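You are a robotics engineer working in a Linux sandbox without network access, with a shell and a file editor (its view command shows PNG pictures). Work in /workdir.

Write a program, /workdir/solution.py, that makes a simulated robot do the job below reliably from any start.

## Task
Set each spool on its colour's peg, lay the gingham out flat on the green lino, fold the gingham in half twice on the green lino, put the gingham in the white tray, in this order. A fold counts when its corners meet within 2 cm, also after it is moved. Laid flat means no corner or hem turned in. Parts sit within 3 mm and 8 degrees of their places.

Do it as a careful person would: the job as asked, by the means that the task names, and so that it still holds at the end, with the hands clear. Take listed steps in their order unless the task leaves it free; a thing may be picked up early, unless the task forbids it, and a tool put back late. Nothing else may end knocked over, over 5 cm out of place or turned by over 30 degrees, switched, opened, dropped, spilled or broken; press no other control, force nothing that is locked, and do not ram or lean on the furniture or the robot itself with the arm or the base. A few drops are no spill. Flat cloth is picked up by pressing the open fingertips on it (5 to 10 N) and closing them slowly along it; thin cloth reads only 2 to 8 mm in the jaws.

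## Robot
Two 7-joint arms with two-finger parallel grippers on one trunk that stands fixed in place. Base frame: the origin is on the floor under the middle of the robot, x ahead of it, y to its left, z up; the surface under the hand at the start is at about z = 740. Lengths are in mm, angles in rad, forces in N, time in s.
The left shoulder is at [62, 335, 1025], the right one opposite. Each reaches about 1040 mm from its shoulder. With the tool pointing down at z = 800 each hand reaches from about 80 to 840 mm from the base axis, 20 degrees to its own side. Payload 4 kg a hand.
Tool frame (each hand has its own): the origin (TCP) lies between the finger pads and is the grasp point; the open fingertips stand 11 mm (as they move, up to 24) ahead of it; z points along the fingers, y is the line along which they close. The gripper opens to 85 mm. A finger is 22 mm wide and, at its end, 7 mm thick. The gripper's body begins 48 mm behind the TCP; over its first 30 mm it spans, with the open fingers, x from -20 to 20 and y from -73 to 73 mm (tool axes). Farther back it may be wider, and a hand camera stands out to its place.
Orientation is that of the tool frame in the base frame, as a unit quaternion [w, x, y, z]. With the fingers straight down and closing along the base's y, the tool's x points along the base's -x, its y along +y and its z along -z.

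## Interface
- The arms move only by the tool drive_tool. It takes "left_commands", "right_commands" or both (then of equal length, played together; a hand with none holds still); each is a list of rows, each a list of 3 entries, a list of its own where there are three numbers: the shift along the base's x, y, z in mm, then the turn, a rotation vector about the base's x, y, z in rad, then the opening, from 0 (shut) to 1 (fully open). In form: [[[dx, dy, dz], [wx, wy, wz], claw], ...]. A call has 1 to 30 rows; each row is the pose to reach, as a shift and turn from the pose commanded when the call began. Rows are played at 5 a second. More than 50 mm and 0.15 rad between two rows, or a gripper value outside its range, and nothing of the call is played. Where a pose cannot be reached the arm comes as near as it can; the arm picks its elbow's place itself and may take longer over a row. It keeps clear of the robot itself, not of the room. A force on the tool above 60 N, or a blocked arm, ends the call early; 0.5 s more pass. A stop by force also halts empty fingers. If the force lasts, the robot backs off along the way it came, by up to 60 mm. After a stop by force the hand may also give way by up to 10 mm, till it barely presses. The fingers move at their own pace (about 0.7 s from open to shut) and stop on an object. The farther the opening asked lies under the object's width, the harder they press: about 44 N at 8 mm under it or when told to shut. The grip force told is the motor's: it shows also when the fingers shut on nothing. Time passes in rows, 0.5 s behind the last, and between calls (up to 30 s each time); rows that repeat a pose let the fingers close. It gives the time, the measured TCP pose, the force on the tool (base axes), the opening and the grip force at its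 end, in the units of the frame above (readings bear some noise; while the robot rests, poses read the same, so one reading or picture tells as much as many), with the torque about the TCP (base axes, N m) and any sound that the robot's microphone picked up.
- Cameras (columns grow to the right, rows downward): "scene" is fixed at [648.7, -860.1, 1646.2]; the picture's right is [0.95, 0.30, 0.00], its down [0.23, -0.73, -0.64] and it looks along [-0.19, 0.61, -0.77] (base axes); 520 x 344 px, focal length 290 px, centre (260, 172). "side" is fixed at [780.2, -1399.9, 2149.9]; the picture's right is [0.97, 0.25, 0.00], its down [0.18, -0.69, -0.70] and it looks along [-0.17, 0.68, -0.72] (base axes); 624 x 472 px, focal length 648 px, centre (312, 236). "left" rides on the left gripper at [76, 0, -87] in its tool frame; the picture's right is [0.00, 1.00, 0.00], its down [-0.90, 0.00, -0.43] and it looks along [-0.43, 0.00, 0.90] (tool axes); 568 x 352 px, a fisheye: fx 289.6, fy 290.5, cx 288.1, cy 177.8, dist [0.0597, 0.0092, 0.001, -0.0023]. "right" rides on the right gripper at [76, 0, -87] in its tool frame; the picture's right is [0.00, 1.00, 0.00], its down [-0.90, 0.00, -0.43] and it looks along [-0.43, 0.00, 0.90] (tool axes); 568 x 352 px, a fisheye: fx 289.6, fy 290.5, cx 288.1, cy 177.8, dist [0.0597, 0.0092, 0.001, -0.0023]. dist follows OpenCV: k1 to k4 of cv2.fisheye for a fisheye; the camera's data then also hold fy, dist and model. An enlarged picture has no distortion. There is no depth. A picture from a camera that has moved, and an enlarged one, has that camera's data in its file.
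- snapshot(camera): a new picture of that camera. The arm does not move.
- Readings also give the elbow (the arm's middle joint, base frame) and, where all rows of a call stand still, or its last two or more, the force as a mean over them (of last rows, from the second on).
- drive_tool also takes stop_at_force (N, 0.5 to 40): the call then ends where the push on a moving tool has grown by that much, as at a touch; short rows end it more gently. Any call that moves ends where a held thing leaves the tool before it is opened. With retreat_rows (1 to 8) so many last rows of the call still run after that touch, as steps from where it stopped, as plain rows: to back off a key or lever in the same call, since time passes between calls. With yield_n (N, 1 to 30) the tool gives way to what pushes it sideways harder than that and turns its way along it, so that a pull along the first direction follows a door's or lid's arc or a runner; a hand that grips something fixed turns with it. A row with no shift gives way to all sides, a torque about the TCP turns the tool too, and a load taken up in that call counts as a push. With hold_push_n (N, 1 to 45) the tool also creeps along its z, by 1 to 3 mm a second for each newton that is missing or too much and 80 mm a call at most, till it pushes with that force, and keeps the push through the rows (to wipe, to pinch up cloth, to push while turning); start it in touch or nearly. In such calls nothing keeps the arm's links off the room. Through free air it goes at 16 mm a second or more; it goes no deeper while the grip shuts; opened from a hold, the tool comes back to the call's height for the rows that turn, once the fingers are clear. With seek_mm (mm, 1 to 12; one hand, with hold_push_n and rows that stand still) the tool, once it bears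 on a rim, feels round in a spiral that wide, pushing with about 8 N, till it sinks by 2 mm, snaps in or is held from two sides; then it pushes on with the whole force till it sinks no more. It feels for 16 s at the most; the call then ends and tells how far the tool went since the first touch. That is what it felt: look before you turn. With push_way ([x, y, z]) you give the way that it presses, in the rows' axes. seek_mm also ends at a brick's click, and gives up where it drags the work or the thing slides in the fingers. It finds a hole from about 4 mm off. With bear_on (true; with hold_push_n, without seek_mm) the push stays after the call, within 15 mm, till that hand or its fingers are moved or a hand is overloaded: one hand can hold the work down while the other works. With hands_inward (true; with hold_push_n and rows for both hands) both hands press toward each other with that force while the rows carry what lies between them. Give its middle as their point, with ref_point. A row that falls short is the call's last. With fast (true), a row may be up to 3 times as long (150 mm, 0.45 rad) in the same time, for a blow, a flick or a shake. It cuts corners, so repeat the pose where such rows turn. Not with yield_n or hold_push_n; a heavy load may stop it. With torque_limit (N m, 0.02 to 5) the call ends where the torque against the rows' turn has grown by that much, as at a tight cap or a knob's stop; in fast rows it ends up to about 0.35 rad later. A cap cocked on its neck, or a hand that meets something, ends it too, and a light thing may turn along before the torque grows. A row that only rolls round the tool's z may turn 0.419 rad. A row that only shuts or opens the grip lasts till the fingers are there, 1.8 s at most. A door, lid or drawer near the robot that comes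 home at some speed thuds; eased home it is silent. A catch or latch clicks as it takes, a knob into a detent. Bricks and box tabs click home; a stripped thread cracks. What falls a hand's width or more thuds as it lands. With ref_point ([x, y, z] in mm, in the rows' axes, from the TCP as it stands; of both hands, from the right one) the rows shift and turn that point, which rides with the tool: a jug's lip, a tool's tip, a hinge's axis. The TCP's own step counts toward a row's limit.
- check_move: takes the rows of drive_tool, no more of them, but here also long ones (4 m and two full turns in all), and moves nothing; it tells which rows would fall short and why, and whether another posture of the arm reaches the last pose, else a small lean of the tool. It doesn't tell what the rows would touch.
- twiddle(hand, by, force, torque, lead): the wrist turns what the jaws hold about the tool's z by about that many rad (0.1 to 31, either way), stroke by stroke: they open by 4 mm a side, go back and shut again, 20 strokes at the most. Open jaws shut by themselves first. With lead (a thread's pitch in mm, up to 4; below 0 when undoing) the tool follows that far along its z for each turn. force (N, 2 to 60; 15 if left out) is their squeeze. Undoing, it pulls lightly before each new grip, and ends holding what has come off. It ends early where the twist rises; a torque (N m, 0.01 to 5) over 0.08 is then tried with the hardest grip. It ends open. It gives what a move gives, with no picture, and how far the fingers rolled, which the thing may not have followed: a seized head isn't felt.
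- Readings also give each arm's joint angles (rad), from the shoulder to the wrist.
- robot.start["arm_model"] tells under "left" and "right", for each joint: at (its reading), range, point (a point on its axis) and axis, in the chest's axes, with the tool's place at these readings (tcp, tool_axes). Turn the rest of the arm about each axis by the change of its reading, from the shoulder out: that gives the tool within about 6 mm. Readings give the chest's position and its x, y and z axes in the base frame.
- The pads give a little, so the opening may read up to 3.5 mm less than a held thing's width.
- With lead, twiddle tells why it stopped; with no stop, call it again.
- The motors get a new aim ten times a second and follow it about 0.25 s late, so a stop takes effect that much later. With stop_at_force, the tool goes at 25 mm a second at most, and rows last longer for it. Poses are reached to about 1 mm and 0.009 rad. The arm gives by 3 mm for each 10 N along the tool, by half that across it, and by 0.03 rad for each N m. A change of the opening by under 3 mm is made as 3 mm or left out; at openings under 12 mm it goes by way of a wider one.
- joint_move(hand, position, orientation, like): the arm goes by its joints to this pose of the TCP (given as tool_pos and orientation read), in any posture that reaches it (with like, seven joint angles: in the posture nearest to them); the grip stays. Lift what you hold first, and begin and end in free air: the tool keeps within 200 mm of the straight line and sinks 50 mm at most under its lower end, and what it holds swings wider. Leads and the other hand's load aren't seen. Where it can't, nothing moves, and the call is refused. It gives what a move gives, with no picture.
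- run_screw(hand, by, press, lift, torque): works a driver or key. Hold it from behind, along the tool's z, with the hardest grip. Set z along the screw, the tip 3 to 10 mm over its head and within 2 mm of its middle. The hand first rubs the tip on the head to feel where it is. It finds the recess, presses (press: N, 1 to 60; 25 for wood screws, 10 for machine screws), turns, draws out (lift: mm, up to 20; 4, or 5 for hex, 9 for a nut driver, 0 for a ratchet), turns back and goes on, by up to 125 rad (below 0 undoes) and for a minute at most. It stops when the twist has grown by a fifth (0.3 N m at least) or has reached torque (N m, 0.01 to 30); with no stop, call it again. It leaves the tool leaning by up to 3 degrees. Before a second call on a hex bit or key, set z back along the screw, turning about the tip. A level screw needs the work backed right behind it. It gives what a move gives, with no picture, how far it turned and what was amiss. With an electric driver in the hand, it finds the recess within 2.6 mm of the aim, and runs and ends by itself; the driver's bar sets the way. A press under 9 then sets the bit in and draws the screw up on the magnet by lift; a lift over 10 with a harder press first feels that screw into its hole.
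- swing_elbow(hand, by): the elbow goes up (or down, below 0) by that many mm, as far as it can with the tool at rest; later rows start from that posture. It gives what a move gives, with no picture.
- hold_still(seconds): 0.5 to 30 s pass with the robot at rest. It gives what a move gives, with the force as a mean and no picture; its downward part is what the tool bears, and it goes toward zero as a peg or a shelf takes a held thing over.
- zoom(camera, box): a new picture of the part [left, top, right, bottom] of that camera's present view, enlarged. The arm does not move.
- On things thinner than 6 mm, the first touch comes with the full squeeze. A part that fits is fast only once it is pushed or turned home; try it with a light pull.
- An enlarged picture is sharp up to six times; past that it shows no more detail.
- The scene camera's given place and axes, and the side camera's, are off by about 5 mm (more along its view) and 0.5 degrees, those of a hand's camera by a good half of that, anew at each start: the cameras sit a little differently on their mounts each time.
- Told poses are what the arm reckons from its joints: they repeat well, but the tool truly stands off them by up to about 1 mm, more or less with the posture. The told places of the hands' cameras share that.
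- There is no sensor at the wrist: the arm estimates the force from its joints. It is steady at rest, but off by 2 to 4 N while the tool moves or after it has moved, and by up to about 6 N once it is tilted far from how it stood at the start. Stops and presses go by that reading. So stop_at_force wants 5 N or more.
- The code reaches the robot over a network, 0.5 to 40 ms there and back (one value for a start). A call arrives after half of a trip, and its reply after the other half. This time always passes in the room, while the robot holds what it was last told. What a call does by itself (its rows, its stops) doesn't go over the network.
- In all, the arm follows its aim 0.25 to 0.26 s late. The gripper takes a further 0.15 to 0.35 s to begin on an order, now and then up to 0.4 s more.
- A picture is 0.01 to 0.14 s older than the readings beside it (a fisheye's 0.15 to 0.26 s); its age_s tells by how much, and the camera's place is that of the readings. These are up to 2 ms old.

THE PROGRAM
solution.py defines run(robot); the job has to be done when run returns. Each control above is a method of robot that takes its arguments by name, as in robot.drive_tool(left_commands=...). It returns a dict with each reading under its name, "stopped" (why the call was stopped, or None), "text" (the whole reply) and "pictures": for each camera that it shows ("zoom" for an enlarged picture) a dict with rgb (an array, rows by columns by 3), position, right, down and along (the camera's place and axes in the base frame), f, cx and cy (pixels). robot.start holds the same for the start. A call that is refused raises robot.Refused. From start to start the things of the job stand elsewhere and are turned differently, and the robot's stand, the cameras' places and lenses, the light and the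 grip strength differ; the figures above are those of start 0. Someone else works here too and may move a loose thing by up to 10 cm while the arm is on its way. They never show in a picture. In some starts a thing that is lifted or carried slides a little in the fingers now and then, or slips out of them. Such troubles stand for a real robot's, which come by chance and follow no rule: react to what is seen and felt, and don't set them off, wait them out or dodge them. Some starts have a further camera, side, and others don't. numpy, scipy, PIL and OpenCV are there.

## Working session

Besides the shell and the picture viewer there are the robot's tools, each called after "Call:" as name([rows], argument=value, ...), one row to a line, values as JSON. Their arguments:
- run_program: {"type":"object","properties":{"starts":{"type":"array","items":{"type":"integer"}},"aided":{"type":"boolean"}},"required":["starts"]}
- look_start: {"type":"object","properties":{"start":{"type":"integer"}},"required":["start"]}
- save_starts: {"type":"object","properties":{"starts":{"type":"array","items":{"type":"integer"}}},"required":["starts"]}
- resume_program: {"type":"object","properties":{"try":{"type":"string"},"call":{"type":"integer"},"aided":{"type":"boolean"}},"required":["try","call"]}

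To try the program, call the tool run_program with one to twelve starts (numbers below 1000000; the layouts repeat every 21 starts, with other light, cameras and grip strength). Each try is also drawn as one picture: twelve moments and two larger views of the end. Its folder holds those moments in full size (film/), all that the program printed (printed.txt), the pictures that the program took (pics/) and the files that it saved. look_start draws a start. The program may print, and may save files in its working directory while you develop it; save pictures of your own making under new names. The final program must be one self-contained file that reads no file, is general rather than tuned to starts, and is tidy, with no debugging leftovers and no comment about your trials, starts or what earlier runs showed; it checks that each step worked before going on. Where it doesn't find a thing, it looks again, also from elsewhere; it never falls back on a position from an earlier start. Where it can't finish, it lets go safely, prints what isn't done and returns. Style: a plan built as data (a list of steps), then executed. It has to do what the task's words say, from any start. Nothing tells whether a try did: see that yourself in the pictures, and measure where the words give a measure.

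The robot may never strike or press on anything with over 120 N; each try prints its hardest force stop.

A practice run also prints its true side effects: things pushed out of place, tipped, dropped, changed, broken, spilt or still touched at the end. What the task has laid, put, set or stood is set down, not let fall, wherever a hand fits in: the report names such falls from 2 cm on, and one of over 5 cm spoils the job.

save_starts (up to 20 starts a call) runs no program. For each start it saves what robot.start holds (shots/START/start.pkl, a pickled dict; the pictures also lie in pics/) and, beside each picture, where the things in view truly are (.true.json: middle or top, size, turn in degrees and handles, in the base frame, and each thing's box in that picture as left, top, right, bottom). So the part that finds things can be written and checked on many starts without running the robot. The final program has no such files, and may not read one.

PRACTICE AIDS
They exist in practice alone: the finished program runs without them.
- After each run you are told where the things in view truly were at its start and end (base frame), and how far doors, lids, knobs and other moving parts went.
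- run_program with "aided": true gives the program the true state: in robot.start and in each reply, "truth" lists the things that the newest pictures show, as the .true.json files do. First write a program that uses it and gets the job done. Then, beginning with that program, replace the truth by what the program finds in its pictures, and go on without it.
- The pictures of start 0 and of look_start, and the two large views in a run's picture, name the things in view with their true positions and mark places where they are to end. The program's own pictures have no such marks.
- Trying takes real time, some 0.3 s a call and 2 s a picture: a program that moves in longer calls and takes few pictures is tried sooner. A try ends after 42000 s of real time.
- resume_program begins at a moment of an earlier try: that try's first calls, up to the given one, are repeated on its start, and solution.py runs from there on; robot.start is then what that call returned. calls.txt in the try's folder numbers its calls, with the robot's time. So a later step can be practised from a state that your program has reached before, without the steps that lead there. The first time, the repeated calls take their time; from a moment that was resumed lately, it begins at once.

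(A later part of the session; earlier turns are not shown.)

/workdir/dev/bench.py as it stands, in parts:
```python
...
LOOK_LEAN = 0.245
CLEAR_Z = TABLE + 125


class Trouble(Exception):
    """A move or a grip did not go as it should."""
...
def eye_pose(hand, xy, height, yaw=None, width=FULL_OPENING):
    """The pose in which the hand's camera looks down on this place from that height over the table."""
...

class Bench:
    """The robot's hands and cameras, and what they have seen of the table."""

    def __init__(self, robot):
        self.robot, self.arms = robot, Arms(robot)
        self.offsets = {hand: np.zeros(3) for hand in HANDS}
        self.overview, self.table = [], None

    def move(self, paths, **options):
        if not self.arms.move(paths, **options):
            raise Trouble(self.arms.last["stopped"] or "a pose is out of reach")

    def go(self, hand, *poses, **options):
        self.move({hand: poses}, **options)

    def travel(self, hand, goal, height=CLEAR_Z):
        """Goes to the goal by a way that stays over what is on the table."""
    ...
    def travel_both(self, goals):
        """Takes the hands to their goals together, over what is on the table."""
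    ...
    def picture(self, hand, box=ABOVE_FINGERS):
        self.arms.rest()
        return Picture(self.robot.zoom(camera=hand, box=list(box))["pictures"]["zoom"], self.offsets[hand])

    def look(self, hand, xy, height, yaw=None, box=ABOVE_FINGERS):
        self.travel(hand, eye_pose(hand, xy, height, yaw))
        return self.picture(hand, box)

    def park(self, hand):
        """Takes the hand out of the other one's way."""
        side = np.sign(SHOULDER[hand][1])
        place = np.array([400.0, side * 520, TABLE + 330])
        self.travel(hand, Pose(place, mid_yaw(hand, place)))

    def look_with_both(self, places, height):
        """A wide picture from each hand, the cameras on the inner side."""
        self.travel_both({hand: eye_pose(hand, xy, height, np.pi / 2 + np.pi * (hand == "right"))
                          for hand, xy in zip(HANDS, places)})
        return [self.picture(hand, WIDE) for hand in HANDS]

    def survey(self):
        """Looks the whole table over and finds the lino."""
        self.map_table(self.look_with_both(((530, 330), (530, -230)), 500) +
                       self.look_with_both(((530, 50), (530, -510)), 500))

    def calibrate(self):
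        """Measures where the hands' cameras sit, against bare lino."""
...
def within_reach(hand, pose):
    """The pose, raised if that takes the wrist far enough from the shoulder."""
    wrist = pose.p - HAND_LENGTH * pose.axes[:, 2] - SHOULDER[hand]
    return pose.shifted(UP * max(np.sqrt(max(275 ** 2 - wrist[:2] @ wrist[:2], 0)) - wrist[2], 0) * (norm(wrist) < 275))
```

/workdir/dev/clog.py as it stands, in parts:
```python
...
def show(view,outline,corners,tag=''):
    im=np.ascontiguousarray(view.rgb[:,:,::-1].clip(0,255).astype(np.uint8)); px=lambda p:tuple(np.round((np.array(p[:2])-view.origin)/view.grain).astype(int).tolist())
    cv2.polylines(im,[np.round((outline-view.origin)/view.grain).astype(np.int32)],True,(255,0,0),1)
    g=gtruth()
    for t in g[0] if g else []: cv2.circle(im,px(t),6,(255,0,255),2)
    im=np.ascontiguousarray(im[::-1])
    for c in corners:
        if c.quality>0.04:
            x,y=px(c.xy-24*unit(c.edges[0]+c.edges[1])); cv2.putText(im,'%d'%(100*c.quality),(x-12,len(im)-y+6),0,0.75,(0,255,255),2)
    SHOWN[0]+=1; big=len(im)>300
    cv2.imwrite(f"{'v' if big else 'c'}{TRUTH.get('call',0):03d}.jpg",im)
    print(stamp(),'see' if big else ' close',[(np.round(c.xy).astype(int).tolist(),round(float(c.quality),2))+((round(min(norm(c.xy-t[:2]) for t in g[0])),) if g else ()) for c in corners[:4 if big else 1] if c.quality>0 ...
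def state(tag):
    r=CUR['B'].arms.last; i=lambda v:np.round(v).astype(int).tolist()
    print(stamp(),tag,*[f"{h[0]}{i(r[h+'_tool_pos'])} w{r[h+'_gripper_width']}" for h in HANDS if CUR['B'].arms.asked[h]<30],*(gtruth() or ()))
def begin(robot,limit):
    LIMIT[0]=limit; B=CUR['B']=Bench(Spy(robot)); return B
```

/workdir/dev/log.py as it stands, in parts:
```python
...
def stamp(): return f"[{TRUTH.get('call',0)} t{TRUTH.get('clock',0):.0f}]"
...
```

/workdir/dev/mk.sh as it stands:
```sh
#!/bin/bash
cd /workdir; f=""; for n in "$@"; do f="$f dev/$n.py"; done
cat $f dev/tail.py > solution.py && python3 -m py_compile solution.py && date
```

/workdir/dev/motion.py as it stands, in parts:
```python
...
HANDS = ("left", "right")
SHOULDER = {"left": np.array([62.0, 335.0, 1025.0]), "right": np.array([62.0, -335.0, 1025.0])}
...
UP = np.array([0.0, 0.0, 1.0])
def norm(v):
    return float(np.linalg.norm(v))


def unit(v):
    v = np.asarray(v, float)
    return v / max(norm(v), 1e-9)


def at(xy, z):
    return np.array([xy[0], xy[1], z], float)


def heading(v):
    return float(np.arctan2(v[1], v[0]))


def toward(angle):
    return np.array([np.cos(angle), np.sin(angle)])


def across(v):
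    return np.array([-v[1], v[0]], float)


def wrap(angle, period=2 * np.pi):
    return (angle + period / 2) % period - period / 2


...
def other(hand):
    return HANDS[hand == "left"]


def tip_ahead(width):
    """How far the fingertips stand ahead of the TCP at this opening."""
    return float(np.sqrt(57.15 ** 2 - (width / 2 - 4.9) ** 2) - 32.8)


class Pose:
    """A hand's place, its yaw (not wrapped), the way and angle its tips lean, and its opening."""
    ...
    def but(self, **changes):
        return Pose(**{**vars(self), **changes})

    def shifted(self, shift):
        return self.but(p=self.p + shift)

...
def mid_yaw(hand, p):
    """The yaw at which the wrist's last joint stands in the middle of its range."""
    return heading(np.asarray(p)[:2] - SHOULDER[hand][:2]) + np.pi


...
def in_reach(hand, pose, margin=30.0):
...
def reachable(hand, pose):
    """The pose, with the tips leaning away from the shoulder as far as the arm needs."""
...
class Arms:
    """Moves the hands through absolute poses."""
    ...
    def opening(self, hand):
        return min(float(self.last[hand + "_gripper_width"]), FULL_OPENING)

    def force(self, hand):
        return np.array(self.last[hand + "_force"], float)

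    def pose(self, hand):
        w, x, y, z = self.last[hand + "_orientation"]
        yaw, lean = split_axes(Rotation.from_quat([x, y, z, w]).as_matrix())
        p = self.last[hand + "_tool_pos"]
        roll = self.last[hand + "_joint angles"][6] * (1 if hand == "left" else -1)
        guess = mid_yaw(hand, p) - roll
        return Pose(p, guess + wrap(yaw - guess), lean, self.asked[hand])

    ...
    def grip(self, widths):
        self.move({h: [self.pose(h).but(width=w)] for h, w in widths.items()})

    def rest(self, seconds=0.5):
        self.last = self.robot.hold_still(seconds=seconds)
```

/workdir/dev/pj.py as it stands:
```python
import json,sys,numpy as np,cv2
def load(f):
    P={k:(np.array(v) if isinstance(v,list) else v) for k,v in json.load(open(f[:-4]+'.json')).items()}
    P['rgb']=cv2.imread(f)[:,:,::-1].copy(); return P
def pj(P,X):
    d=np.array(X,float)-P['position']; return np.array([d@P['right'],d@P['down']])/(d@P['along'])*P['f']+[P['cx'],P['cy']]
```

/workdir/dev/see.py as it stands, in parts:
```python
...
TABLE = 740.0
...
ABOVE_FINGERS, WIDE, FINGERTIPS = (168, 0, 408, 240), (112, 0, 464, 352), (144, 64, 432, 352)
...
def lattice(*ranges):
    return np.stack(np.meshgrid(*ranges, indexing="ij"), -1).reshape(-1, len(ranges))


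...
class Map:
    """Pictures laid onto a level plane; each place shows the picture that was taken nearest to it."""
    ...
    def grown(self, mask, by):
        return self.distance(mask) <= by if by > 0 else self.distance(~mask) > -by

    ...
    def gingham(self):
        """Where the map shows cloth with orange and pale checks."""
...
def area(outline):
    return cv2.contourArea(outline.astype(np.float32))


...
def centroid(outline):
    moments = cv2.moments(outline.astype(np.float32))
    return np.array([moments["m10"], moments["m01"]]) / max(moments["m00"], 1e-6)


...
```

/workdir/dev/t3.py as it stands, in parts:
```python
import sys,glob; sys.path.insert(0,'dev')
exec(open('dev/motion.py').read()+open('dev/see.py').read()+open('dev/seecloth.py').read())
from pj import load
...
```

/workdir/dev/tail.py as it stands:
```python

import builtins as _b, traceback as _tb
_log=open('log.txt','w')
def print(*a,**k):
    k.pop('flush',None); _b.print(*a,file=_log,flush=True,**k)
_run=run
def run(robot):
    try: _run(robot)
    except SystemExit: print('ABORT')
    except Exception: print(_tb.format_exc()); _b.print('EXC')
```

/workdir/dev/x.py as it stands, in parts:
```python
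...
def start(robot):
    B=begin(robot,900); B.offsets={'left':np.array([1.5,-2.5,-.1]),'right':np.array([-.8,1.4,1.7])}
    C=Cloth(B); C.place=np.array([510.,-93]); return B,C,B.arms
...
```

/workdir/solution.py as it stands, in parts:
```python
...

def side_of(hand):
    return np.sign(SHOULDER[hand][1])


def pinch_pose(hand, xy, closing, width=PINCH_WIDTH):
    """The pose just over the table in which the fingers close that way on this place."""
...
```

```bash
cd /workdir
cat > dev/e21.py <<'E'
def run(robot):
    B=begin(robot,60); mv=Arms.move
    def m(self,paths,**kw):
        ok=mv(self,paths,**kw)
        for h in paths: print(stamp(),h[0],np.round(self.pose(h).p),round(self.pose(h).yaw,2),np.round(self.pose(h).lean,1),[round(q,2) for q in self.last[h+'_joint angles']])
        return ok
    Arms.move=m
    for h in HANDS: print(h,robot.start[h+'_tool_pos'],robot.start[h+'_joint angles'])
    print([(j['range']) for j in robot.start['arm_model']['left']['joints']] if isinstance(robot.start['arm_model']['left'],dict) and 'joints' in robot.start['arm_model']['left'] else robot.start['arm_model']['left'])
    B.survey(); B.calibrate(); B.survey()
E
dev/mk.sh motion see seecloth bench spools cloth log clog e21; grep -h "NOT OK" runs/019*/log.txt runs/018*/log.txt | cut -c1-420 | head -12
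```

```text
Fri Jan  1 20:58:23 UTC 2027
[143 t288]   NOT OK {'left': (array([ 390., -134.,  771.]), 3.05, array([0., 0.]), array([ 358., -135.,  871.]), 3.04, [1.021, 0.689, -0.052, 1.461, 0.159, 0.929, -1.051]), 'right': (array([ 678., -155.,  771.]), 3.06, array([0., 0.]), array([ 669., -156.,  868.]), 3.06, [0.48, 0.897, 0.431, 1.086, -0.34, 1.164, -0.166])} None ['left hand out of reach, approached as far as the arm can: row 4 (row 4: the arm would mee
[144 t289]   NOT OK {'left': (array([ 358., -135.,  925.]), 3.04, array([ 0.1, -0. ]), array([ 357., -135.,  886.]), 3.04, [1.016, 0.674, -0.058, 1.435, 0.152, 0.977, -1.04])} None ['left hand out of reach, approached as far as the arm can: row 1 (row 1: the arm would meet the other arm; short by 11.0 mm and 0.0 rad)']
[156 t306]   NOT OK {'left': (array([ 390., -134.,  771.]), 3.04, array([0., 0.]), array([ 378., -134.,  867.]), 3.04, [0.904, 0.745, -0.148, 1.365, 0.161, 1.012, -0.998]), 'right': (array([ 678., -155.,  771.]), 3.06, array([0., 0.]), array([ 678., -155.,  865.]), 3.06, [0.38, 0.958, 0.269, 0.925, -0.223, 1.286, -0.243])} None ['left hand out of reach, approached as far as the arm can: row 5 (row 5: the arm would me
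[157 t307]   NOT OK {'left': (array([ 378., -134.,  925.]), 3.04, array([ 0.1, -0. ]), array([ 378., -135.,  877.]), 3.04, [0.906, 0.737, -0.15, 1.347, 0.157, 1.044, -0.995])} None ['left hand out of reach, approached as far as the arm can: row 1 (row 1: the arm would meet the other arm; short by 19.0 mm and 0.0 rad)']
[12 t20]   NOT OK {'left': (array([540.,  -1., 870.]), 3.14, array([0., 0.]), array([538.,  30., 947.]), 2.69, [3.06, -1.103, 1.606, 1.29, 1.089, 1.593, -0.768])} None ['left hand out of reach, approached as far as the arm can: row 9 (row 9: joint 1 at its end (1 is at the shoulder); short by 12.0 mm and 0.07 rad)']
[80 t122]   NOT OK {'left': (array([326., 348., 831.]), 3.15, array([-0.2, -0. ]), array([322., 348., 801.]), 3.16, [0.157, 0.534, 0.29, 2.208, -0.194, 0.677, 0.265])} stopped in row 3 (left hand): it sank and bears again, or is held from two sides; the commanded pose is now the measured one ['the left tool went since the first touch: [-4.5, 0.4, -30.0]', 'stopped in row 3 (left hand): it sank and bears again, or is 
[14 t25]   NOT OK {'left': (array([704., -15., 870.]), 3.14, array([0., 0.]), array([694.,  -8., 884.]), 3.05, [0.489, 1.318, 0.314, 0.038, -0.323, 1.778, -0.393])} None ['left hand out of reach, approached as far as the arm can: row 12 (row 12: joint 4 at its end (1 is at the shoulder); short by 19.0 mm and 0.087 rad)']
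[101 t161]   NOT OK {'left': (array([ 201., -231.,  805.]), 0.26, array([0.5, 0.1]), array([ 203., -219.,  875.]), 0.62, [1.499, 0.789, -0.061, 1.332, 0.506, 1.124, 0.733])} None ['left hand out of reach, approached as far as the arm can: row 13 (row 13: the arm would meet the other arm; short by 3.0 mm and 0.07 rad)']
[102 t162]   NOT OK {'left': (array([ 203., -219.,  945.]), 0.62, array([0.4, 0.1]), array([ 203., -218.,  882.]), 0.62, [1.497, 0.778, -0.065, 1.326, 0.504, 1.138, 0.74])} None ['left hand out of reach, approached as far as the arm can: row 1 (row 1: the arm would meet the other arm; short by 28.0 mm and 0.0 rad)']
[244 t360]   NOT OK {'left': (array([ 201., -231.,  805.]), 0.26, array([0.5, 0.1]), array([ 207., -206.,  882.]), 0.93, [0.883, 1.293, -1.611, 1.436, -1.581, -1.848, 3.061])} None ['left hand out of reach, approached as far as the arm can: row 10 (row 10: joint 7 at its end (1 is at the shoulder); short by 4.0 mm and 0.087 rad)']
[245 t361]   NOT OK {'left': (array([ 207., -206.,  952.]), 0.93, array([ 0.3, -0. ]), array([ 208., -205.,  888.]), 0.94, [0.883, 1.3, -1.637, 1.429, -1.571, -1.874, 3.061])} None ['left hand out of reach, approached as far as the arm can: row 1 (row 1: joint 7 at its end (1 is at the shoulder); short by 29.0 mm and 0.0 rad)']
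[133 t200]   NOT OK {'left': (array([505., 296., 862.]), 3.15, array([-0.2, -0. ]), array([461., 159., 862.]), 2.8, [0.052, 0.726, -0.562, 1.578, 0.349, 1.159, -0.37])} stopped in row 9 (left hand): the held thing left the tool; the commanded pose is now the measured one ['stopped in row 9 (left hand): the held thing left the tool; the commanded pose is now the measured one']
```

Call:
run_program(starts=[8], aided=true)

```text
start 8: the program ran to its end; ended at 20 s after 12 calls; force stops 0; side effects: none; picture: runs/033_start8/film.png
truly, at the start (base frame, mm): red linen spool middle [493.0, 207.0, 769.0], turned -90.0 degrees; green linen spool middle [641.0, 231.0, 769.0], turned -14.0 degrees; blue linen spool middle [373.0, 207.0, 769.0], turned -90.0 degrees; yellow linen spool middle [433.0, 207.0, 769.0], turned -90.0 degrees; black linen spool middle [553.0, 207.0, 769.0], turned -90.0 degrees; gingham middle [778.0, 235.0, 759.0], its own corners [[781.0, 200.0, 742.0], [794.0, 108.0, 756.0], [798.0, 100.0, 763.0], [672.0, 289.0, 741.0]], 27% lying open; green lino top [590.0, -85.0, 740.0], turned -90.0 degrees; fabric tray top [476.0, -430.0, 744.0], turned -73.0 degrees; thread stand middle [493.0, 295.0, 772.0], turned -90.0 degrees; thread board middle [493.0, 255.0, 744.0], turned -90.0 degrees; white tray middle [476.0, -430.0, 755.0], turned -73.0 degrees; yellow painting t-shirt middle [766.0, -410.0, 775.0], its own corners (two of the hem, then the upper outer ends) [[847.0, -415.0, 742.0], [771.0, -433.0, 741.0], [750.0, -312.0, 741.0], [827.0, -483.0, 743.0]], the middle of its top edge [674.0, -357.0, 742.0], 17% lying open
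truly, at the end (base frame, mm): red linen spool middle [493.0, 207.0, 769.0], turned -90.0 degrees; green linen spool middle [641.0, 231.0, 769.0], turned -14.0 degrees; blue linen spool middle [373.0, 207.0, 769.0], turned -90.0 degrees; yellow linen spool middle [433.0, 207.0, 769.0], turned -90.0 degrees; black linen spool middle [553.0, 207.0, 769.0], turned -90.0 degrees; gingham middle [778.0, 235.0, 759.0], its own corners [[781.0, 200.0, 742.0], [794.0, 108.0, 756.0], [798.0, 100.0, 763.0], [672.0, 289.0, 741.0]], 27% lying open; green lino top [590.0, -85.0, 740.0], turned -90.0 degrees; fabric tray top [476.0, -430.0, 744.0], turned -73.0 degrees; thread board middle [493.0, 255.0, 744.0], turned -90.0 degrees; thread stand middle [493.0, 295.0, 772.0], turned -90.0 degrees; white tray middle [476.0, -430.0, 755.0], turned -73.0 degrees; black collar middle [595.0, -665.0, 746.0], turned -90.0 degrees; wing nut middle [627.0, -620.0, 751.0], turned -10.0 degrees; red journal middle [665.0, -745.0, 801.0], turned -180.0 degrees; black collar middle [660.0, -665.0, 746.0], turned -90.0 degrees; wing nut middle [692.0, -620.0, 751.0], turned 7.0 degrees
EXC
```

```bash
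cd /workdir && cut -c1-400 runs/033*/log.txt
```

```text
left [433.1, 328.6, 1086.3] [2.142, -0.698, 1.339, 1.595, 0.682, 1.7, 2.375]
right [526.4, -134.7, 989.1] [0.07, 0.574, -0.559, 1.349, 0.304, 1.302, 2.505]
{'at': [2.14082, -0.69796, 1.33779, 1.59523, 0.6833, 1.69943, 2.37574], 'range': [[-3.05433, 3.05433], [-2.19911, 2.19911], [-3.05433, 3.05433], [0.03491, 2.53073], [-3.05433, 3.05433], [-2.04204, 2.04204], [-3.05433, 3.05433]], 'point': [[60.0, 330.0, -128.4], [64.5, 327.1, 0.0], [142.9, 437.5, 161.2], [212.0, 548.1, 326.4], [357.2, 401.7, 357.4], [432.9, 328.8, 371.1], [433.0, 328.6, 203.7]], 'a
[1 t4] l [ 530.  382. 1138.] 1.57 [-0.  -0.2] [2.26, -0.66, 1.84, 1.07, 0.41, 1.76, 1.34]
[1 t4] r [ 530. -282. 1138.] 4.71 [-0.   0.2] [-0.22, 0.4, -0.27, 1.11, -0.14, 1.64, 1.53]
[6 t12] l [ 530.  103. 1137.] 1.57 [-0.  -0.2] [2.88, -0.63, 1.96, 1.05, 0.4, 1.62, 0.85]
[6 t12] r [ 530. -457. 1137.] 1.57 [ 0.  -0.2] [0.15, 0.4, 0.44, 1.12, 0.07, 1.59, -1.31]
[11 t17] r [ 400. -521. 1070.] 2.64 [ 0. -0.] [-0.26, 0.19, 0.32, 1.57, -0.06, 1.38, 0.08]
[12 t20]   NOT OK {'left': (array([540.,  -1., 870.]), 3.14, array([0., 0.]), array([537.,  32., 953.]), 2.65, [3.058, -1.079, 1.627, 1.285, 1.059, 1.585, -0.719])} None ['left hand out of reach, approached as far as the arm can: row 9 (row 9: joint 1 at its end (1 is at the shoulder); short by 18.0 mm and 0.105 rad)']
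[12 t20] l [537.  32. 953.] 2.65 [ 0.  -0.1] [3.06, -1.08, 1.63, 1.28, 1.06, 1.58, -0.72]
Traceback (most recent call last):
  File "solution.py", line 1253, in run
    try: _run(robot)
         ~~~~^^^^^^^
  File "solution.py", line 1245, in run
    B.survey(); B.calibrate(); B.survey()
                ~~~~~~~~~~~^^
  File "solution.py", line 636, in calibrate
    self.travel(hand, Pose(at(aim, TABLE + 130), easy_yaw(hand, aim, np.pi, 2 * np.pi)))
    ~~~~~~~~~~~^^^^^^^^^^^^^^^^^^^^^^^^^^^^^^^^^^^^^^^^^^^^^^^^^^^^^^^^^^^^^^^^^^^^^^^^^
  File "solution.py", line 594, in travel
    self.go(hand, *steps)
    ~~~~~~~^^^^^^^^^^^^^^
  File "solution.py", line 584, in go
    self.move({hand: poses}, **options)
    ~~~~~~~~~^^^^^^^^^^^^^^^^^^^^^^^^^^
  File "solution.py", line 581, in move
    raise Trouble(self.arms.last["stopped"] or "a pose is out of reach")
<run_path>.Trouble: a pose is out of reach
```

```bash
cd /workdir && cp dev/cloth.py dev/cloth_v1.py && cp dev/seecloth.py dev/seecloth_v1.py
python3 - <<'E'
import re
s=open('dev/bench.py').read()
s=s.replace('''    def park(self, hand):
        """Takes the hand out of the other one's way."""
        side = np.sign(SHOULDER[hand][1])
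        place = np.array([400.0, side * 520, TABLE + 330])
        self.travel(hand, Pose(place, mid_yaw(hand, place)))
''','''    def park(self, hand):
        """Takes the hand out of the other one's way."""
        if norm(self.arms.pose(hand).p - parked(hand).p) > 20:
            self.travel(hand, parked(hand))

    def go_home(self):
        """Parks both hands, each arm with its elbow up and a little outward."""
        for hand in sorted(HANDS, key=lambda h: self.arms.pose(h).p[0]):
            pose = parked(hand)
            x, y, z, w = Rotation.from_matrix(pose.axes).as_quat()
            try:
                self.arms.last = self.robot.joint_move(hand=hand, position=pose.p.tolist(), orientation=[w, x, y, z],
                                                       like=HOME_POSTURE)
            except self.robot.Refused:
                self.arms.go(hand, pose)
''')
s=s.replace('''CLEAR_Z = TABLE + 125
''','''CLEAR_Z = TABLE + 125
HOME_POSTURE = [-0.3, 0.25, -0.25, 1.55, 0.05, 1.38, 0.0]
''')
s=s.replace('''class Bench:
''','''def parked(hand):
    place = np.array([400.0, side_of(hand) * 480, TABLE + 330])
    return Pose(place, mid_yaw(hand, place))


class Bench:
''')
open('dev/bench.py','w').write(s)
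s=open('dev/motion.py').read()
s=s.replace('''def tip_ahead(''','''def side_of(hand):
    return np.sign(SHOULDER[hand][1])


def tip_ahead(''')
open('dev/motion.py','w').write(s)
E
cat > dev/seecloth.py <<'E'


# ---------------------------------------------------------------- finding the cloth

SIDE, CHECK = 360.0, 20.5
FROM_SIDE, FROM_HEM = 45.0, 10.0


class Hem:
    """A place at the cloth's edge, the way the edge runs there and the way into the cloth."""

    def __init__(self, xy, along, inward):
        self.xy, self.along, self.inward = xy, along, inward


class Corner:
    """A tip of an outline, the edges a little way from it, and how much it looks like a flat true corner (0 to 1)."""

    def __init__(self, xy, hems, quality):
        self.xy, self.hems, self.quality = xy, hems, quality

    def hem_toward(self, xy):
        return max(self.hems, key=lambda hem: hem.along @ (xy - self.xy))


def evenly(outline):
    """The outline as smooth points a millimetre apart, counterclockwise."""
    closed = np.vstack([outline, outline[:1]])
    closed[:-1] = np.mean([np.roll(outline, k, 0) for k in range(-2, 3)], 0)
    closed[-1] = closed[0]
    run = np.concatenate([[0], np.cumsum(np.linalg.norm(np.diff(closed, axis=0), axis=1))])
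    points = np.column_stack([np.interp(np.arange(0, run[-1]), run, closed[:, i]) for i in (0, 1)])
    return points if cv2.contourArea(points.astype(np.float32), oriented=True) > 0 else points[::-1]


def fit_edge(points):
    """The middle of the points, the way they run and how far they stray from that line."""
    middle = points.mean(0)
    _, spread, axes = np.linalg.svd(points - middle, full_matrices=False)
    return middle, axes[0] * np.sign(axes[0] @ (points[-1] - points[0])), spread[1] / np.sqrt(len(points))


def crossing(a, e, b, f):
    """Where the line through a along e meets the line through b along f."""
    return a + e * np.linalg.lstsq(np.column_stack([e, -f]), b - a, rcond=None)[0][0]


def checks_along(view, xy, edges):
    """The share of the pattern at a corner that is made up of stripes along its two edges."""
    places = lattice(*[np.arange(3, 3 + 2 * CHECK)] * 2)
    tint = view.at(np.log(view.rgb[..., 0] / view.rgb[..., 2]), xy + places @ np.array(edges))
    tint -= tint.mean()
    powers = [max(abs(np.mean(tint * np.exp(2j * np.pi * places[:, i] / (CHECK * k)))) ** 2 for k in (0.94, 1, 1.06))
              for i in (0, 1)]
    return 4 * np.sqrt(powers[0] * powers[1]) / max(tint.var(), 1e-4)


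def find_corners(view, outline):
    """The outline's tips, those most like a true corner first."""
    points = evenly(outline)
    ahead, behind = (np.roll(points, k, 0) - points for k in (-22, 22))
    angle = np.arctan2(ahead[:, 0] * behind[:, 1] - ahead[:, 1] * behind[:, 0], np.sum(ahead * behind, 1)) % (2 * np.pi)
    sharpest = np.min([np.roll(angle, k) for k in range(-22, 23)], 0)
    corners = []
    for i in np.flatnonzero((angle <= sharpest) & (angle < 2.4)):
        def edges(first, last):
            return [fit_edge(points[(i + s * np.arange(first, last)) % len(points)]) for s in (1, -1)]

        (a, e, stray_e), (b, f, stray_f) = edges(7, 44)
        meet = crossing(a, e, b, f)
        blunt = np.linalg.norm(points - meet, axis=1).min()
        xy = meet if blunt < 7 else points[i]
        shape = np.exp(-(e @ f / 0.45) ** 2 - (max(stray_e, stray_f) / 2.5) ** 2 - (max(blunt - 2.5, 0) / 5) ** 2)
        beside = lattice([-9], np.arange(-9, 30, 3))
        free = view.at(view.seen & (view.warmth < 0.11), xy + np.vstack([beside, beside[:, ::-1]]) @ np.array([e, f]))
        hems = [Hem(middle + way * (FROM_SIDE - (middle - xy) @ way), way, s * across(way))
                for s, (middle, way, _) in zip((1, -1), edges(20, 75))]
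        corners.append(Corner(xy, hems, shape * free.mean() ** 2 * checks_along(view, xy, (e, f))))
    return sorted(corners, key=lambda corner: -corner.quality)


class Sheet:
    """The four-sided figure that fits an outline, and how far the outline falls short of it."""

    def __init__(self, outline):
        points = evenly(outline)
        corners = cv2.boxPoints(cv2.minAreaRect(points.astype(np.float32))).astype(float)
        corners = np.array(sorted(corners, key=lambda corner: heading(corner - points.mean(0))))
        for band in (40, 15, 8):
            lines = []
            for a, b in zip(corners, np.roll(corners, -1, 0)):
                along, inside = (points - a) @ (b - a) / norm(b - a) ** 2, (points - a) @ across(unit(b - a))
                near = (abs(along - 0.5) < 0.42) & (abs(inside) < band)
                lines.append(fit_edge(points[near])[:2] if near.sum() > 30 else (a, unit(b - a)))
            corners = np.array([crossing(*lines[i - 1], *lines[i]) for i in range(4)])
        self.corners, self.middle, self.area = corners, corners.mean(0), area(outline)
        self.sides = np.linalg.norm(np.roll(corners, -1, 0) - corners, axis=1)
        rims = [np.linspace(corners[i - 1], corners[i], 80) for i in range(4)]
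        self.flaw = -min(cv2.pointPolygonTest(points.astype(np.float32), tuple(p), True) for p in np.vstack(rims))

    def is_flat(self):
        return self.sides.min() > SIDE - 11 and self.flaw < 8
E
cat > dev/cloth.py <<'E'


# ---------------------------------------------------------------- the cloth

PINCH_WIDTH, PINCH_PUSH = 40.0, 6.0
INWARD_DRAG, SMOOTH = 24.0, True
GOOD_CORNER = 0.3


def yaw_along(hand, way):
    """The yaw at which the fingers close along this way, so that it points to the other hand at a yaw of pi."""
    return np.pi + wrap(heading(way) + side_of(hand) * np.pi / 2)


def over_table(xy, yaw, width=PINCH_WIDTH):
    return Pose(at(xy, TABLE + tip_ahead(width) + 7), yaw, width=width)


def hem_pose(hand, hem):
    """The pose just over the cloth in which the fingers close along the hem."""
    return over_table(hem.xy + FROM_HEM * hem.inward, yaw_along(hand, hem.along))


def can_pinch(hand, pose):
    return in_reach(hand, pose, 20) and abs(pose.yaw - mid_yaw(hand, pose.p)) < 2.6


def arms_apart(poses):
    """How far each hand is from the other arm, seen from above."""
    return min(np.linalg.norm(np.linspace(SHOULDER[hand], poses[hand].p, 40)[:, :2] - poses[other(hand)].p[:2], axis=1).min()
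               for hand in HANDS)


class Cloth:
    """Spreads the gingham, folds it and puts it in the tray."""

    def __init__(self, bench):
        self.bench, self.arms, self.place = bench, bench.arms, None

    def choose_place(self):
        """Finds the middle of the widest strip of free lino."""
        view = self.bench.table
        bare = view.grown(view.grown(view.lino | view.grown(view.gingham(), 12), 12), -12)
        ys, x = view.xy[:, 0, 1], 510.0
        blocked = ys[np.any(~bare & (abs(view.xy[..., 0] - x) < SIDE / 2), 1)]
        room = abs(ys[:, None] - blocked).min(1) - SIDE / 2
        best = np.argmax(np.minimum(room, 50) - 0.1 * abs(ys))
        self.place = np.array([x, ys[best]])
        self.far_end = min(view.xy[self.bench.lino, 0].max() - 45, 780)
        print("place", self.place, room[best], self.far_end)

    def read(self, pictures, middle, half=330):
        view = Map(pictures, TABLE + 2, middle, half)
        outlines = view.outlines(view.gingham())
        if not outlines or area(outlines[0]) < 50 ** 2:
            raise Trouble("the gingham is not in sight")
        corners = find_corners(view, outlines[0])
        show(view, outlines[0], corners)
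        return outlines[0], corners

    def inspect(self):
        """The cloth's outline and corners, seen with both hands."""
        return self.read(self.bench.look_with_both([self.place + [0, 115 * side_of(h)] for h in HANDS], 470), self.place)

    def press(self, hands, push):
        self.arms.move({hand: [self.arms.pose(hand).shifted(-4 * UP)] * 4 for hand in hands}, hold_push_n=push)

    def pinch(self, poses, slack=0.0):
        """Presses the open fingertips on the cloth, gathers some slack between the hands, shuts and lifts a little."""
        arms = self.arms
        self.bench.travel_both(poses)
        self.press(poses, PINCH_PUSH)
        if slack:
            arms.move({hand: [arms.pose(hand).shifted(slack * unit(poses[other(hand)].p - poses[hand].p))]
                       for hand in poses}, step=8, hold_push_n=PINCH_PUSH)
        arms.move({hand: [arms.pose(hand).but(width=0)] for hand in poses}, hold_push_n=PINCH_PUSH)
        self.bench.move({hand: [arms.pose(hand).shifted(25 * UP)] for hand in poses})
        state("pinched")
        self.check_hold(poses)

    def check_hold(self, hands):
        if any(self.arms.opening(hand) < 0.7 for hand in hands):
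            raise Trouble("the cloth is not in the fingers")

    def take_hems(self, hems):
        """Looks at each hand's place on a hem from close by and pinches it."""
        self.bench.travel_both({hand: eye_pose(hand, hem.xy, 240, hem_pose(hand, hem).yaw) for hand, hem in hems.items()})
        poses = {}
        for hand, hem in hems.items():
            found = [h for c in self.read([self.bench.picture(hand)], hem.xy, 130)[1] for h in c.hems
                     if norm(h.xy - hem.xy) < 25 and h.along @ hem.along > 0.7]
            if not found:
                raise Trouble("a corner is no longer where it was seen")
            poses[hand] = hem_pose(hand, min(found, key=lambda h: norm(h.xy - hem.xy)))
        self.pinch(poses, (PINCH_WIDTH / 2 + 2) * (len(poses) - 1))

    def release(self, hands):
        self.arms.grip({hand: PINCH_WIDTH for hand in hands})
        self.bench.move({hand: [self.arms.pose(hand).shifted(55 * UP)] for hand in hands}, step=20)
        state("released")

    def let_go(self):
        """Lowers whatever the hands still hold, opens them and lifts them clear."""
        for hand in HANDS:
            if self.arms.asked[hand] == 0:
                if self.arms.opening(hand) > 0.7:
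                    now = self.arms.pose(hand)
                    self.arms.go(hand, reachable(hand, now.but(p=at(now.p, min(now.p[2], TABLE + 105)))), step=30)
                self.arms.grip({hand: 50})
        for hand in HANDS:
            now = self.arms.pose(hand)
            self.arms.go(hand, within_reach(hand, now.but(p=at(now.p, max(now.p[2], CLEAR_Z + 100)))))
        self.bench.go_home()

    def lane(self, hand):
        return self.place + [-200, -130 * side_of(hand)], self.place + [165, 25 + 180 * side_of(hand)]

    def trail(self, hand):
        """Lifts the held cloth till it hangs free and lays it out behind the hand."""
        self.bench.park(other(hand))
        first, last = self.lane(hand)
        now, yaw = self.arms.pose(hand), yaw_along(hand, first - last)
        lift = [now.but(p=at(now.p, TABLE + 200)), Pose(at((now.p[:2] + self.place) / 2, TABLE + 450), now.yaw, width=0),
                Pose(at(first, TABLE + 470), yaw, width=0)]
        self.bench.go(hand, *[reachable(hand, pose) for pose in lift], step=35)
        self.arms.rest(1.0)
        lay = [Pose(at(first + t * (last - first), TABLE + z), yaw, width=0) for t, z in ((0.35, 300), (0.7, 130), (1, 60))]
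        self.bench.go(hand, *[reachable(hand, pose) for pose in lay], step=28)
        state("trailed")
        self.check_hold([hand])

    def shake_out(self, outline):
        """Takes the heap by its top and draws it out, so that a corner trails behind."""
        middle = centroid(outline)
        hand = min(HANDS, key=lambda h: norm(middle - SHOULDER[h][:2]))
        self.bench.park(other(hand))
        for height in (50, 36):
            pose = reachable(hand, Pose(at(middle, TABLE + height), mid_yaw(hand, middle), width=50))
            self.bench.travel(hand, pose)
            self.arms.grip({hand: 0})
            state("heap")
            if self.arms.opening(hand) > 1:
                break
        else:
            self.pinch({hand: reachable(hand, over_table(middle, mid_yaw(hand, middle)))})
        self.trail(hand)
        return hand

    def abreast(self, middle, z, gap, yaws=None, turn=np.pi / 2):
        """Poses of the shut hands that far apart on a level line."""
        poses = {hand: Pose(at(middle + side_of(hand) * gap / 2 * toward(turn), TABLE + z),
                            yaws[hand] if yaws else np.pi, width=0) for hand in HANDS}
        return {hand: reachable(hand, within_reach(hand, pose)) for hand, pose in poses.items()}

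    def move_abreast(self, stages, **options):
        self.bench.move({hand: [stage[hand] for stage in stages] for hand in HANDS}, **options)

    def gap(self):
        return norm(self.arms.pose("left").p - self.arms.pose("right").p)

    def hang(self, goal, height, yaws=None):
        """Lifts the cloth by both hands and brings them side by side over the goal."""
        now = {hand: self.arms.pose(hand) for hand in HANDS}
        line, middle = now["left"].p - now["right"].p, (now["left"].p + now["right"].p)[:2] / 2
        turn = wrap(np.pi / 2 - heading(line))
        self.move_abreast([self.abreast(middle + t * (goal - middle), z * height, norm(line[:2]) - 4,
                                        {h: now[h].yaw + t * ((yaws[h] if yaws else np.pi) - now[h].yaw) for h in HANDS},
                                        heading(line) + t * turn)
                           for t, z in ((0, 0.33), (0.2, 0.66), (0.5, 0.95), (0.75, 1), (1, 1))], step=35)

    def draw_taut(self, middle, height, most):
        """Draws the hands apart till the cloth between them is taut; tells how far apart they are then."""
        for _ in range(4):
            goal = self.abreast(middle, height, max(self.gap(), most))
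            free = self.arms.move({hand: [goal[hand]] for hand in HANDS}, stop_at_force=7)
            pull = (self.arms.force("right") - self.arms.force("left"))[1] / 2
            print("  stretch", round(self.gap()), round(pull, 1))
            if free or pull > 2.5:
                break
        state("taut")
        self.check_hold(HANDS)
        return self.gap() - (0 if free else 7)

    def spread(self, way, most):
        """Hangs the cloth between the hands and lays it down behind them, going that way along x."""
        end = self.place[0] + way * (SIDE / 2 - FROM_HEM - 8)
        start = np.clip(end - way * 470, 205, self.far_end)
        self.hang(np.array([start, self.place[1]]), 385)
        gap = self.draw_taut(np.array([start, self.place[1]]), 385, most)
        aside = max(gap - SIDE, 0) / 2
        self.move_abreast([self.abreast(np.array([x, self.place[1] + y]), z, gap) for x, y, z in
                           ((start, 0, 368), (start + way * 100, 0, 316), (end - way * 45, aside, 64), (end, aside, 59))],
                          step=25)
        state("laid")
        return gap

    def smooth_out(self, way, gap):
        """Lowers the held hem so that its ends fall outward, and strokes the two pleats flat."""
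        arms = self.arms
        middle = self.place + [way * (SIDE / 2 - FROM_HEM), 0]
        self.move_abreast([self.abreast(middle, 29, gap - 2 * INWARD_DRAG)], step=12)
        state("lowered")
        if not SMOOTH:
            return self.release(HANDS)
        self.press(HANDS, 4)
        outward = INWARD_DRAG + PINCH_WIDTH / 2 - 2
        arms.move({hand: [arms.pose(hand).but(width=PINCH_WIDTH).shifted([0, side_of(hand) * outward, 0])]
                   for hand in HANDS}, step=8, hold_push_n=4)
        self.bench.move({hand: [arms.pose(hand).shifted(55 * UP)] for hand in HANDS}, step=20)
        state("smoothed")

    def next_corner(self, holder, aim):
        """Takes, with the free hand, the best corner of the cloth that trails behind the holder."""
        free, held = other(holder), self.arms.pose(holder)
        yaw = yaw_along(free, held.p[:2] - aim)
        options = []
        for corner in self.read([self.bench.look(free, aim, 430, yaw + np.pi / 2, WIDE)], aim, 300)[1]:
            distance = norm(corner.xy - held.p[:2])
            for hem in corner.hems:
                pose = hem_pose(free, hem)
                if can_pinch(free, pose) and arms_apart({free: pose, holder: held}) > 165:
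                    merit = min(corner.quality, 0.45) + 0.2 * (240 < distance < 345) * (corner.quality > 0.15)
                    options.append((merit + distance / 4000 + 0.02 * hem.along @ unit(held.p[:2] - hem.xy), corner, hem))
        if not options:
            raise Trouble("no second corner is free")
        _, corner, hem = max(options, key=lambda option: option[0])
        print("  next", corner.xy, round(corner.quality, 2), round(norm(corner.xy - held.p[:2])))
        self.take_hems({free: hem})
        return corner

    def open_out(self, holder, by_corner):
        """Opens the trailing cloth out, taking corner after corner with the free hand till two of them share a hem."""
        aim = np.mean(self.lane(holder), 0) + [-50, -45 * side_of(holder)]
        for _ in range(5):
            self.next_corner(holder, aim)
            if by_corner:
                gap = self.spread(1, 440)
                if gap < 350:
                    break
                aim = self.place + [-40, 0]
            self.release([holder])
            holder = other(holder)
            if not by_corner:
                self.trail(holder)
                by_corner, aim = True, np.mean(self.lane(holder), 0) + [-50, -45 * side_of(holder)]
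        self.release([hand for hand in HANDS if self.arms.asked[hand] == 0])

    def best_pair(self, outline, corners):
        """Places near the ends of one hem that the hands can take together; or None."""
        pairs, open_share = [], area(outline) / SIDE ** 2
        for left, right in itertools.permutations(corners, 2):
            line, hems = left.xy - right.xy, {"left": left.hem_toward(right.xy), "right": right.hem_toward(left.xy)}
            poses = {hand: hem_pose(hand, hem) for hand, hem in hems.items()}
            shared = min(hems["right"].along @ unit(line), -hems["left"].along @ unit(line),
                         hems["left"].inward @ hems["right"].inward) > 0.85
            quality = min(left.quality, right.quality)
            if shared and 270 < norm(line) < SIDE + 20 and unit(line)[1] > 0.6 and (quality > 0.2 or open_share > 0.65) \
                    and all(can_pinch(hand, poses[hand]) for hand in HANDS):
                pairs.append((quality + min(norm(line), SIDE) / 100 + 0.3 * self.last_way * hems["left"].inward[0], hems))
        return max(pairs, key=lambda pair: pair[0])[1] if pairs else None

    def lay_flat(self):
        self.bench.survey()
        self.choose_place()
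        self.last_way = 1
        outline, corners = self.read(self.bench.overview, (540, -85), np.array([400, 640]))
        for _ in range(14):
            sheet = Sheet(outline)
            print("  sheet", sheet.sides, round(sheet.flaw, 1), round(sheet.area / SIDE ** 2, 3), sheet.is_flat())
            if sheet.is_flat() and ENOUGH():
                return sheet
            pair = self.best_pair(outline, corners)
            singles = [(hand, hem) for c in corners if c.quality > GOOD_CORNER for hem in c.hems
                       for hand in sorted(HANDS, key=lambda h: -side_of(h) * (c.xy - self.place)[1])
                       if can_pinch(hand, hem_pose(hand, hem))]
            try:
                if pair:
                    self.last_way = way = -np.sign(pair["left"].inward[0])
                    self.take_hems(pair)
                    self.smooth_out(way, self.spread(way, self.gap() + 25))
                elif singles:
                    hand, hem = singles[0]
                    self.bench.park(other(hand))
                    self.take_hems({hand: hem})
                    self.trail(hand)
                    self.open_out(hand, True)
                    self.last_way = 1
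                else:
                    self.open_out(self.shake_out(outline), False)
                    self.last_way = 1
            except Trouble as trouble:
                print(f"gingham: {trouble}; looking again")
                self.let_go()
            outline, corners = self.inspect()
        raise Trouble("the gingham does not lie flat")
E
python3 - <<'E'
s=open('/workdir/dev/clog.py').read()
s=s.replace("x,y=px(c.xy-24*unit(c.edges[0]+c.edges[1]))","x,y=px(c.xy-24*unit(c.hems[0].along+c.hems[1].along))")
s=s.replace("big=len(im)>300","big=len(im)>280")
s=s.replace("def begin(","FINE=[0]\ndef ENOUGH(): return FINE[0]>=0\ndef begin(")
open('/workdir/dev/clog.py','w').write(s)
E
cat > dev/e13.py <<'E'
import os
def run(robot):
    global FROM_SIDE,PINCH_WIDTH,INWARD_DRAG,SMOOTH,ENOUGH
    k=int(os.getcwd().split('start')[-1])%4
    FROM_SIDE,PINCH_WIDTH,INWARD_DRAG,SMOOTH=[(45,40,24,True),(45,40,0,False),(34,32,14,True),(45,40,0,True)][k]
    over_table.__defaults__=(PINCH_WIDTH,)
    so=Cloth.smooth_out
    def s2(self,*a): FINE[0]+=1; return so(self,*a)
    Cloth.smooth_out=s2; ENOUGH=lambda:FINE[0]>=3
    t=time.time(); B=begin(robot,330); B.go_home(); print('variant',k,[B.arms.last[h+'_joint angles'] for h in HANDS]); B.survey(); B.calibrate(); print(stamp(),B.offsets)
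    C=Cloth(B); sq=C.lay_flat(); print(stamp(),'FLAT',sq.corners,time.time()-t)
E
dev/mk.sh motion see seecloth bench spools cloth log clog e13; cat dev/t3.py
```

```text
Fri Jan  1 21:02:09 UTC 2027
import sys,glob; sys.path.insert(0,'dev')
exec(open('dev/motion.py').read()+open('dev/see.py').read()+open('dev/seecloth.py').read())
from pj import load
from mont import mont
def overlay(view,outline,corners,truth=None):
    im=np.ascontiguousarray(view.rgb[:,:,::-1].clip(0,255).astype(np.uint8)); px=lambda p:tuple(np.round((np.array(p[:2])-view.origin)/view.grain).astype(int).tolist())
    cv2.polylines(im,[np.round((outline-view.origin)/view.grain).astype(np.int32)],True,(255,0,0),1)
    for c in corners:
        for e in c.edges: cv2.line(im,px(c.xy),px(c.xy+e*25),(0,0,0),1)
    for t in truth if truth is not None else []: cv2.circle(im,px(t),5,(255,0,255),1)
    im=np.ascontiguousarray(im[::-1])
    for c in corners:
        x,y=px(c.xy-22*unit(c.edges[0]+c.edges[1])); cv2.putText(im,'%d'%(100*c.quality),(x-10,len(im)-y+5),0,0.6,(0,255,255),2)
    return im
if __name__=='__main__':
    ims=[]
    for f in sys.argv[1:]:
        P=Picture(load(f),[2.2,.1,.5]); v=Map([P],TABLE+2,(520,-30),260)
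        o=v.outlines(v.gingham())[0]; ims.append(overlay(v,o,find_corners(v,o)))
    mont(ims,'view/m.png',3,450)
```

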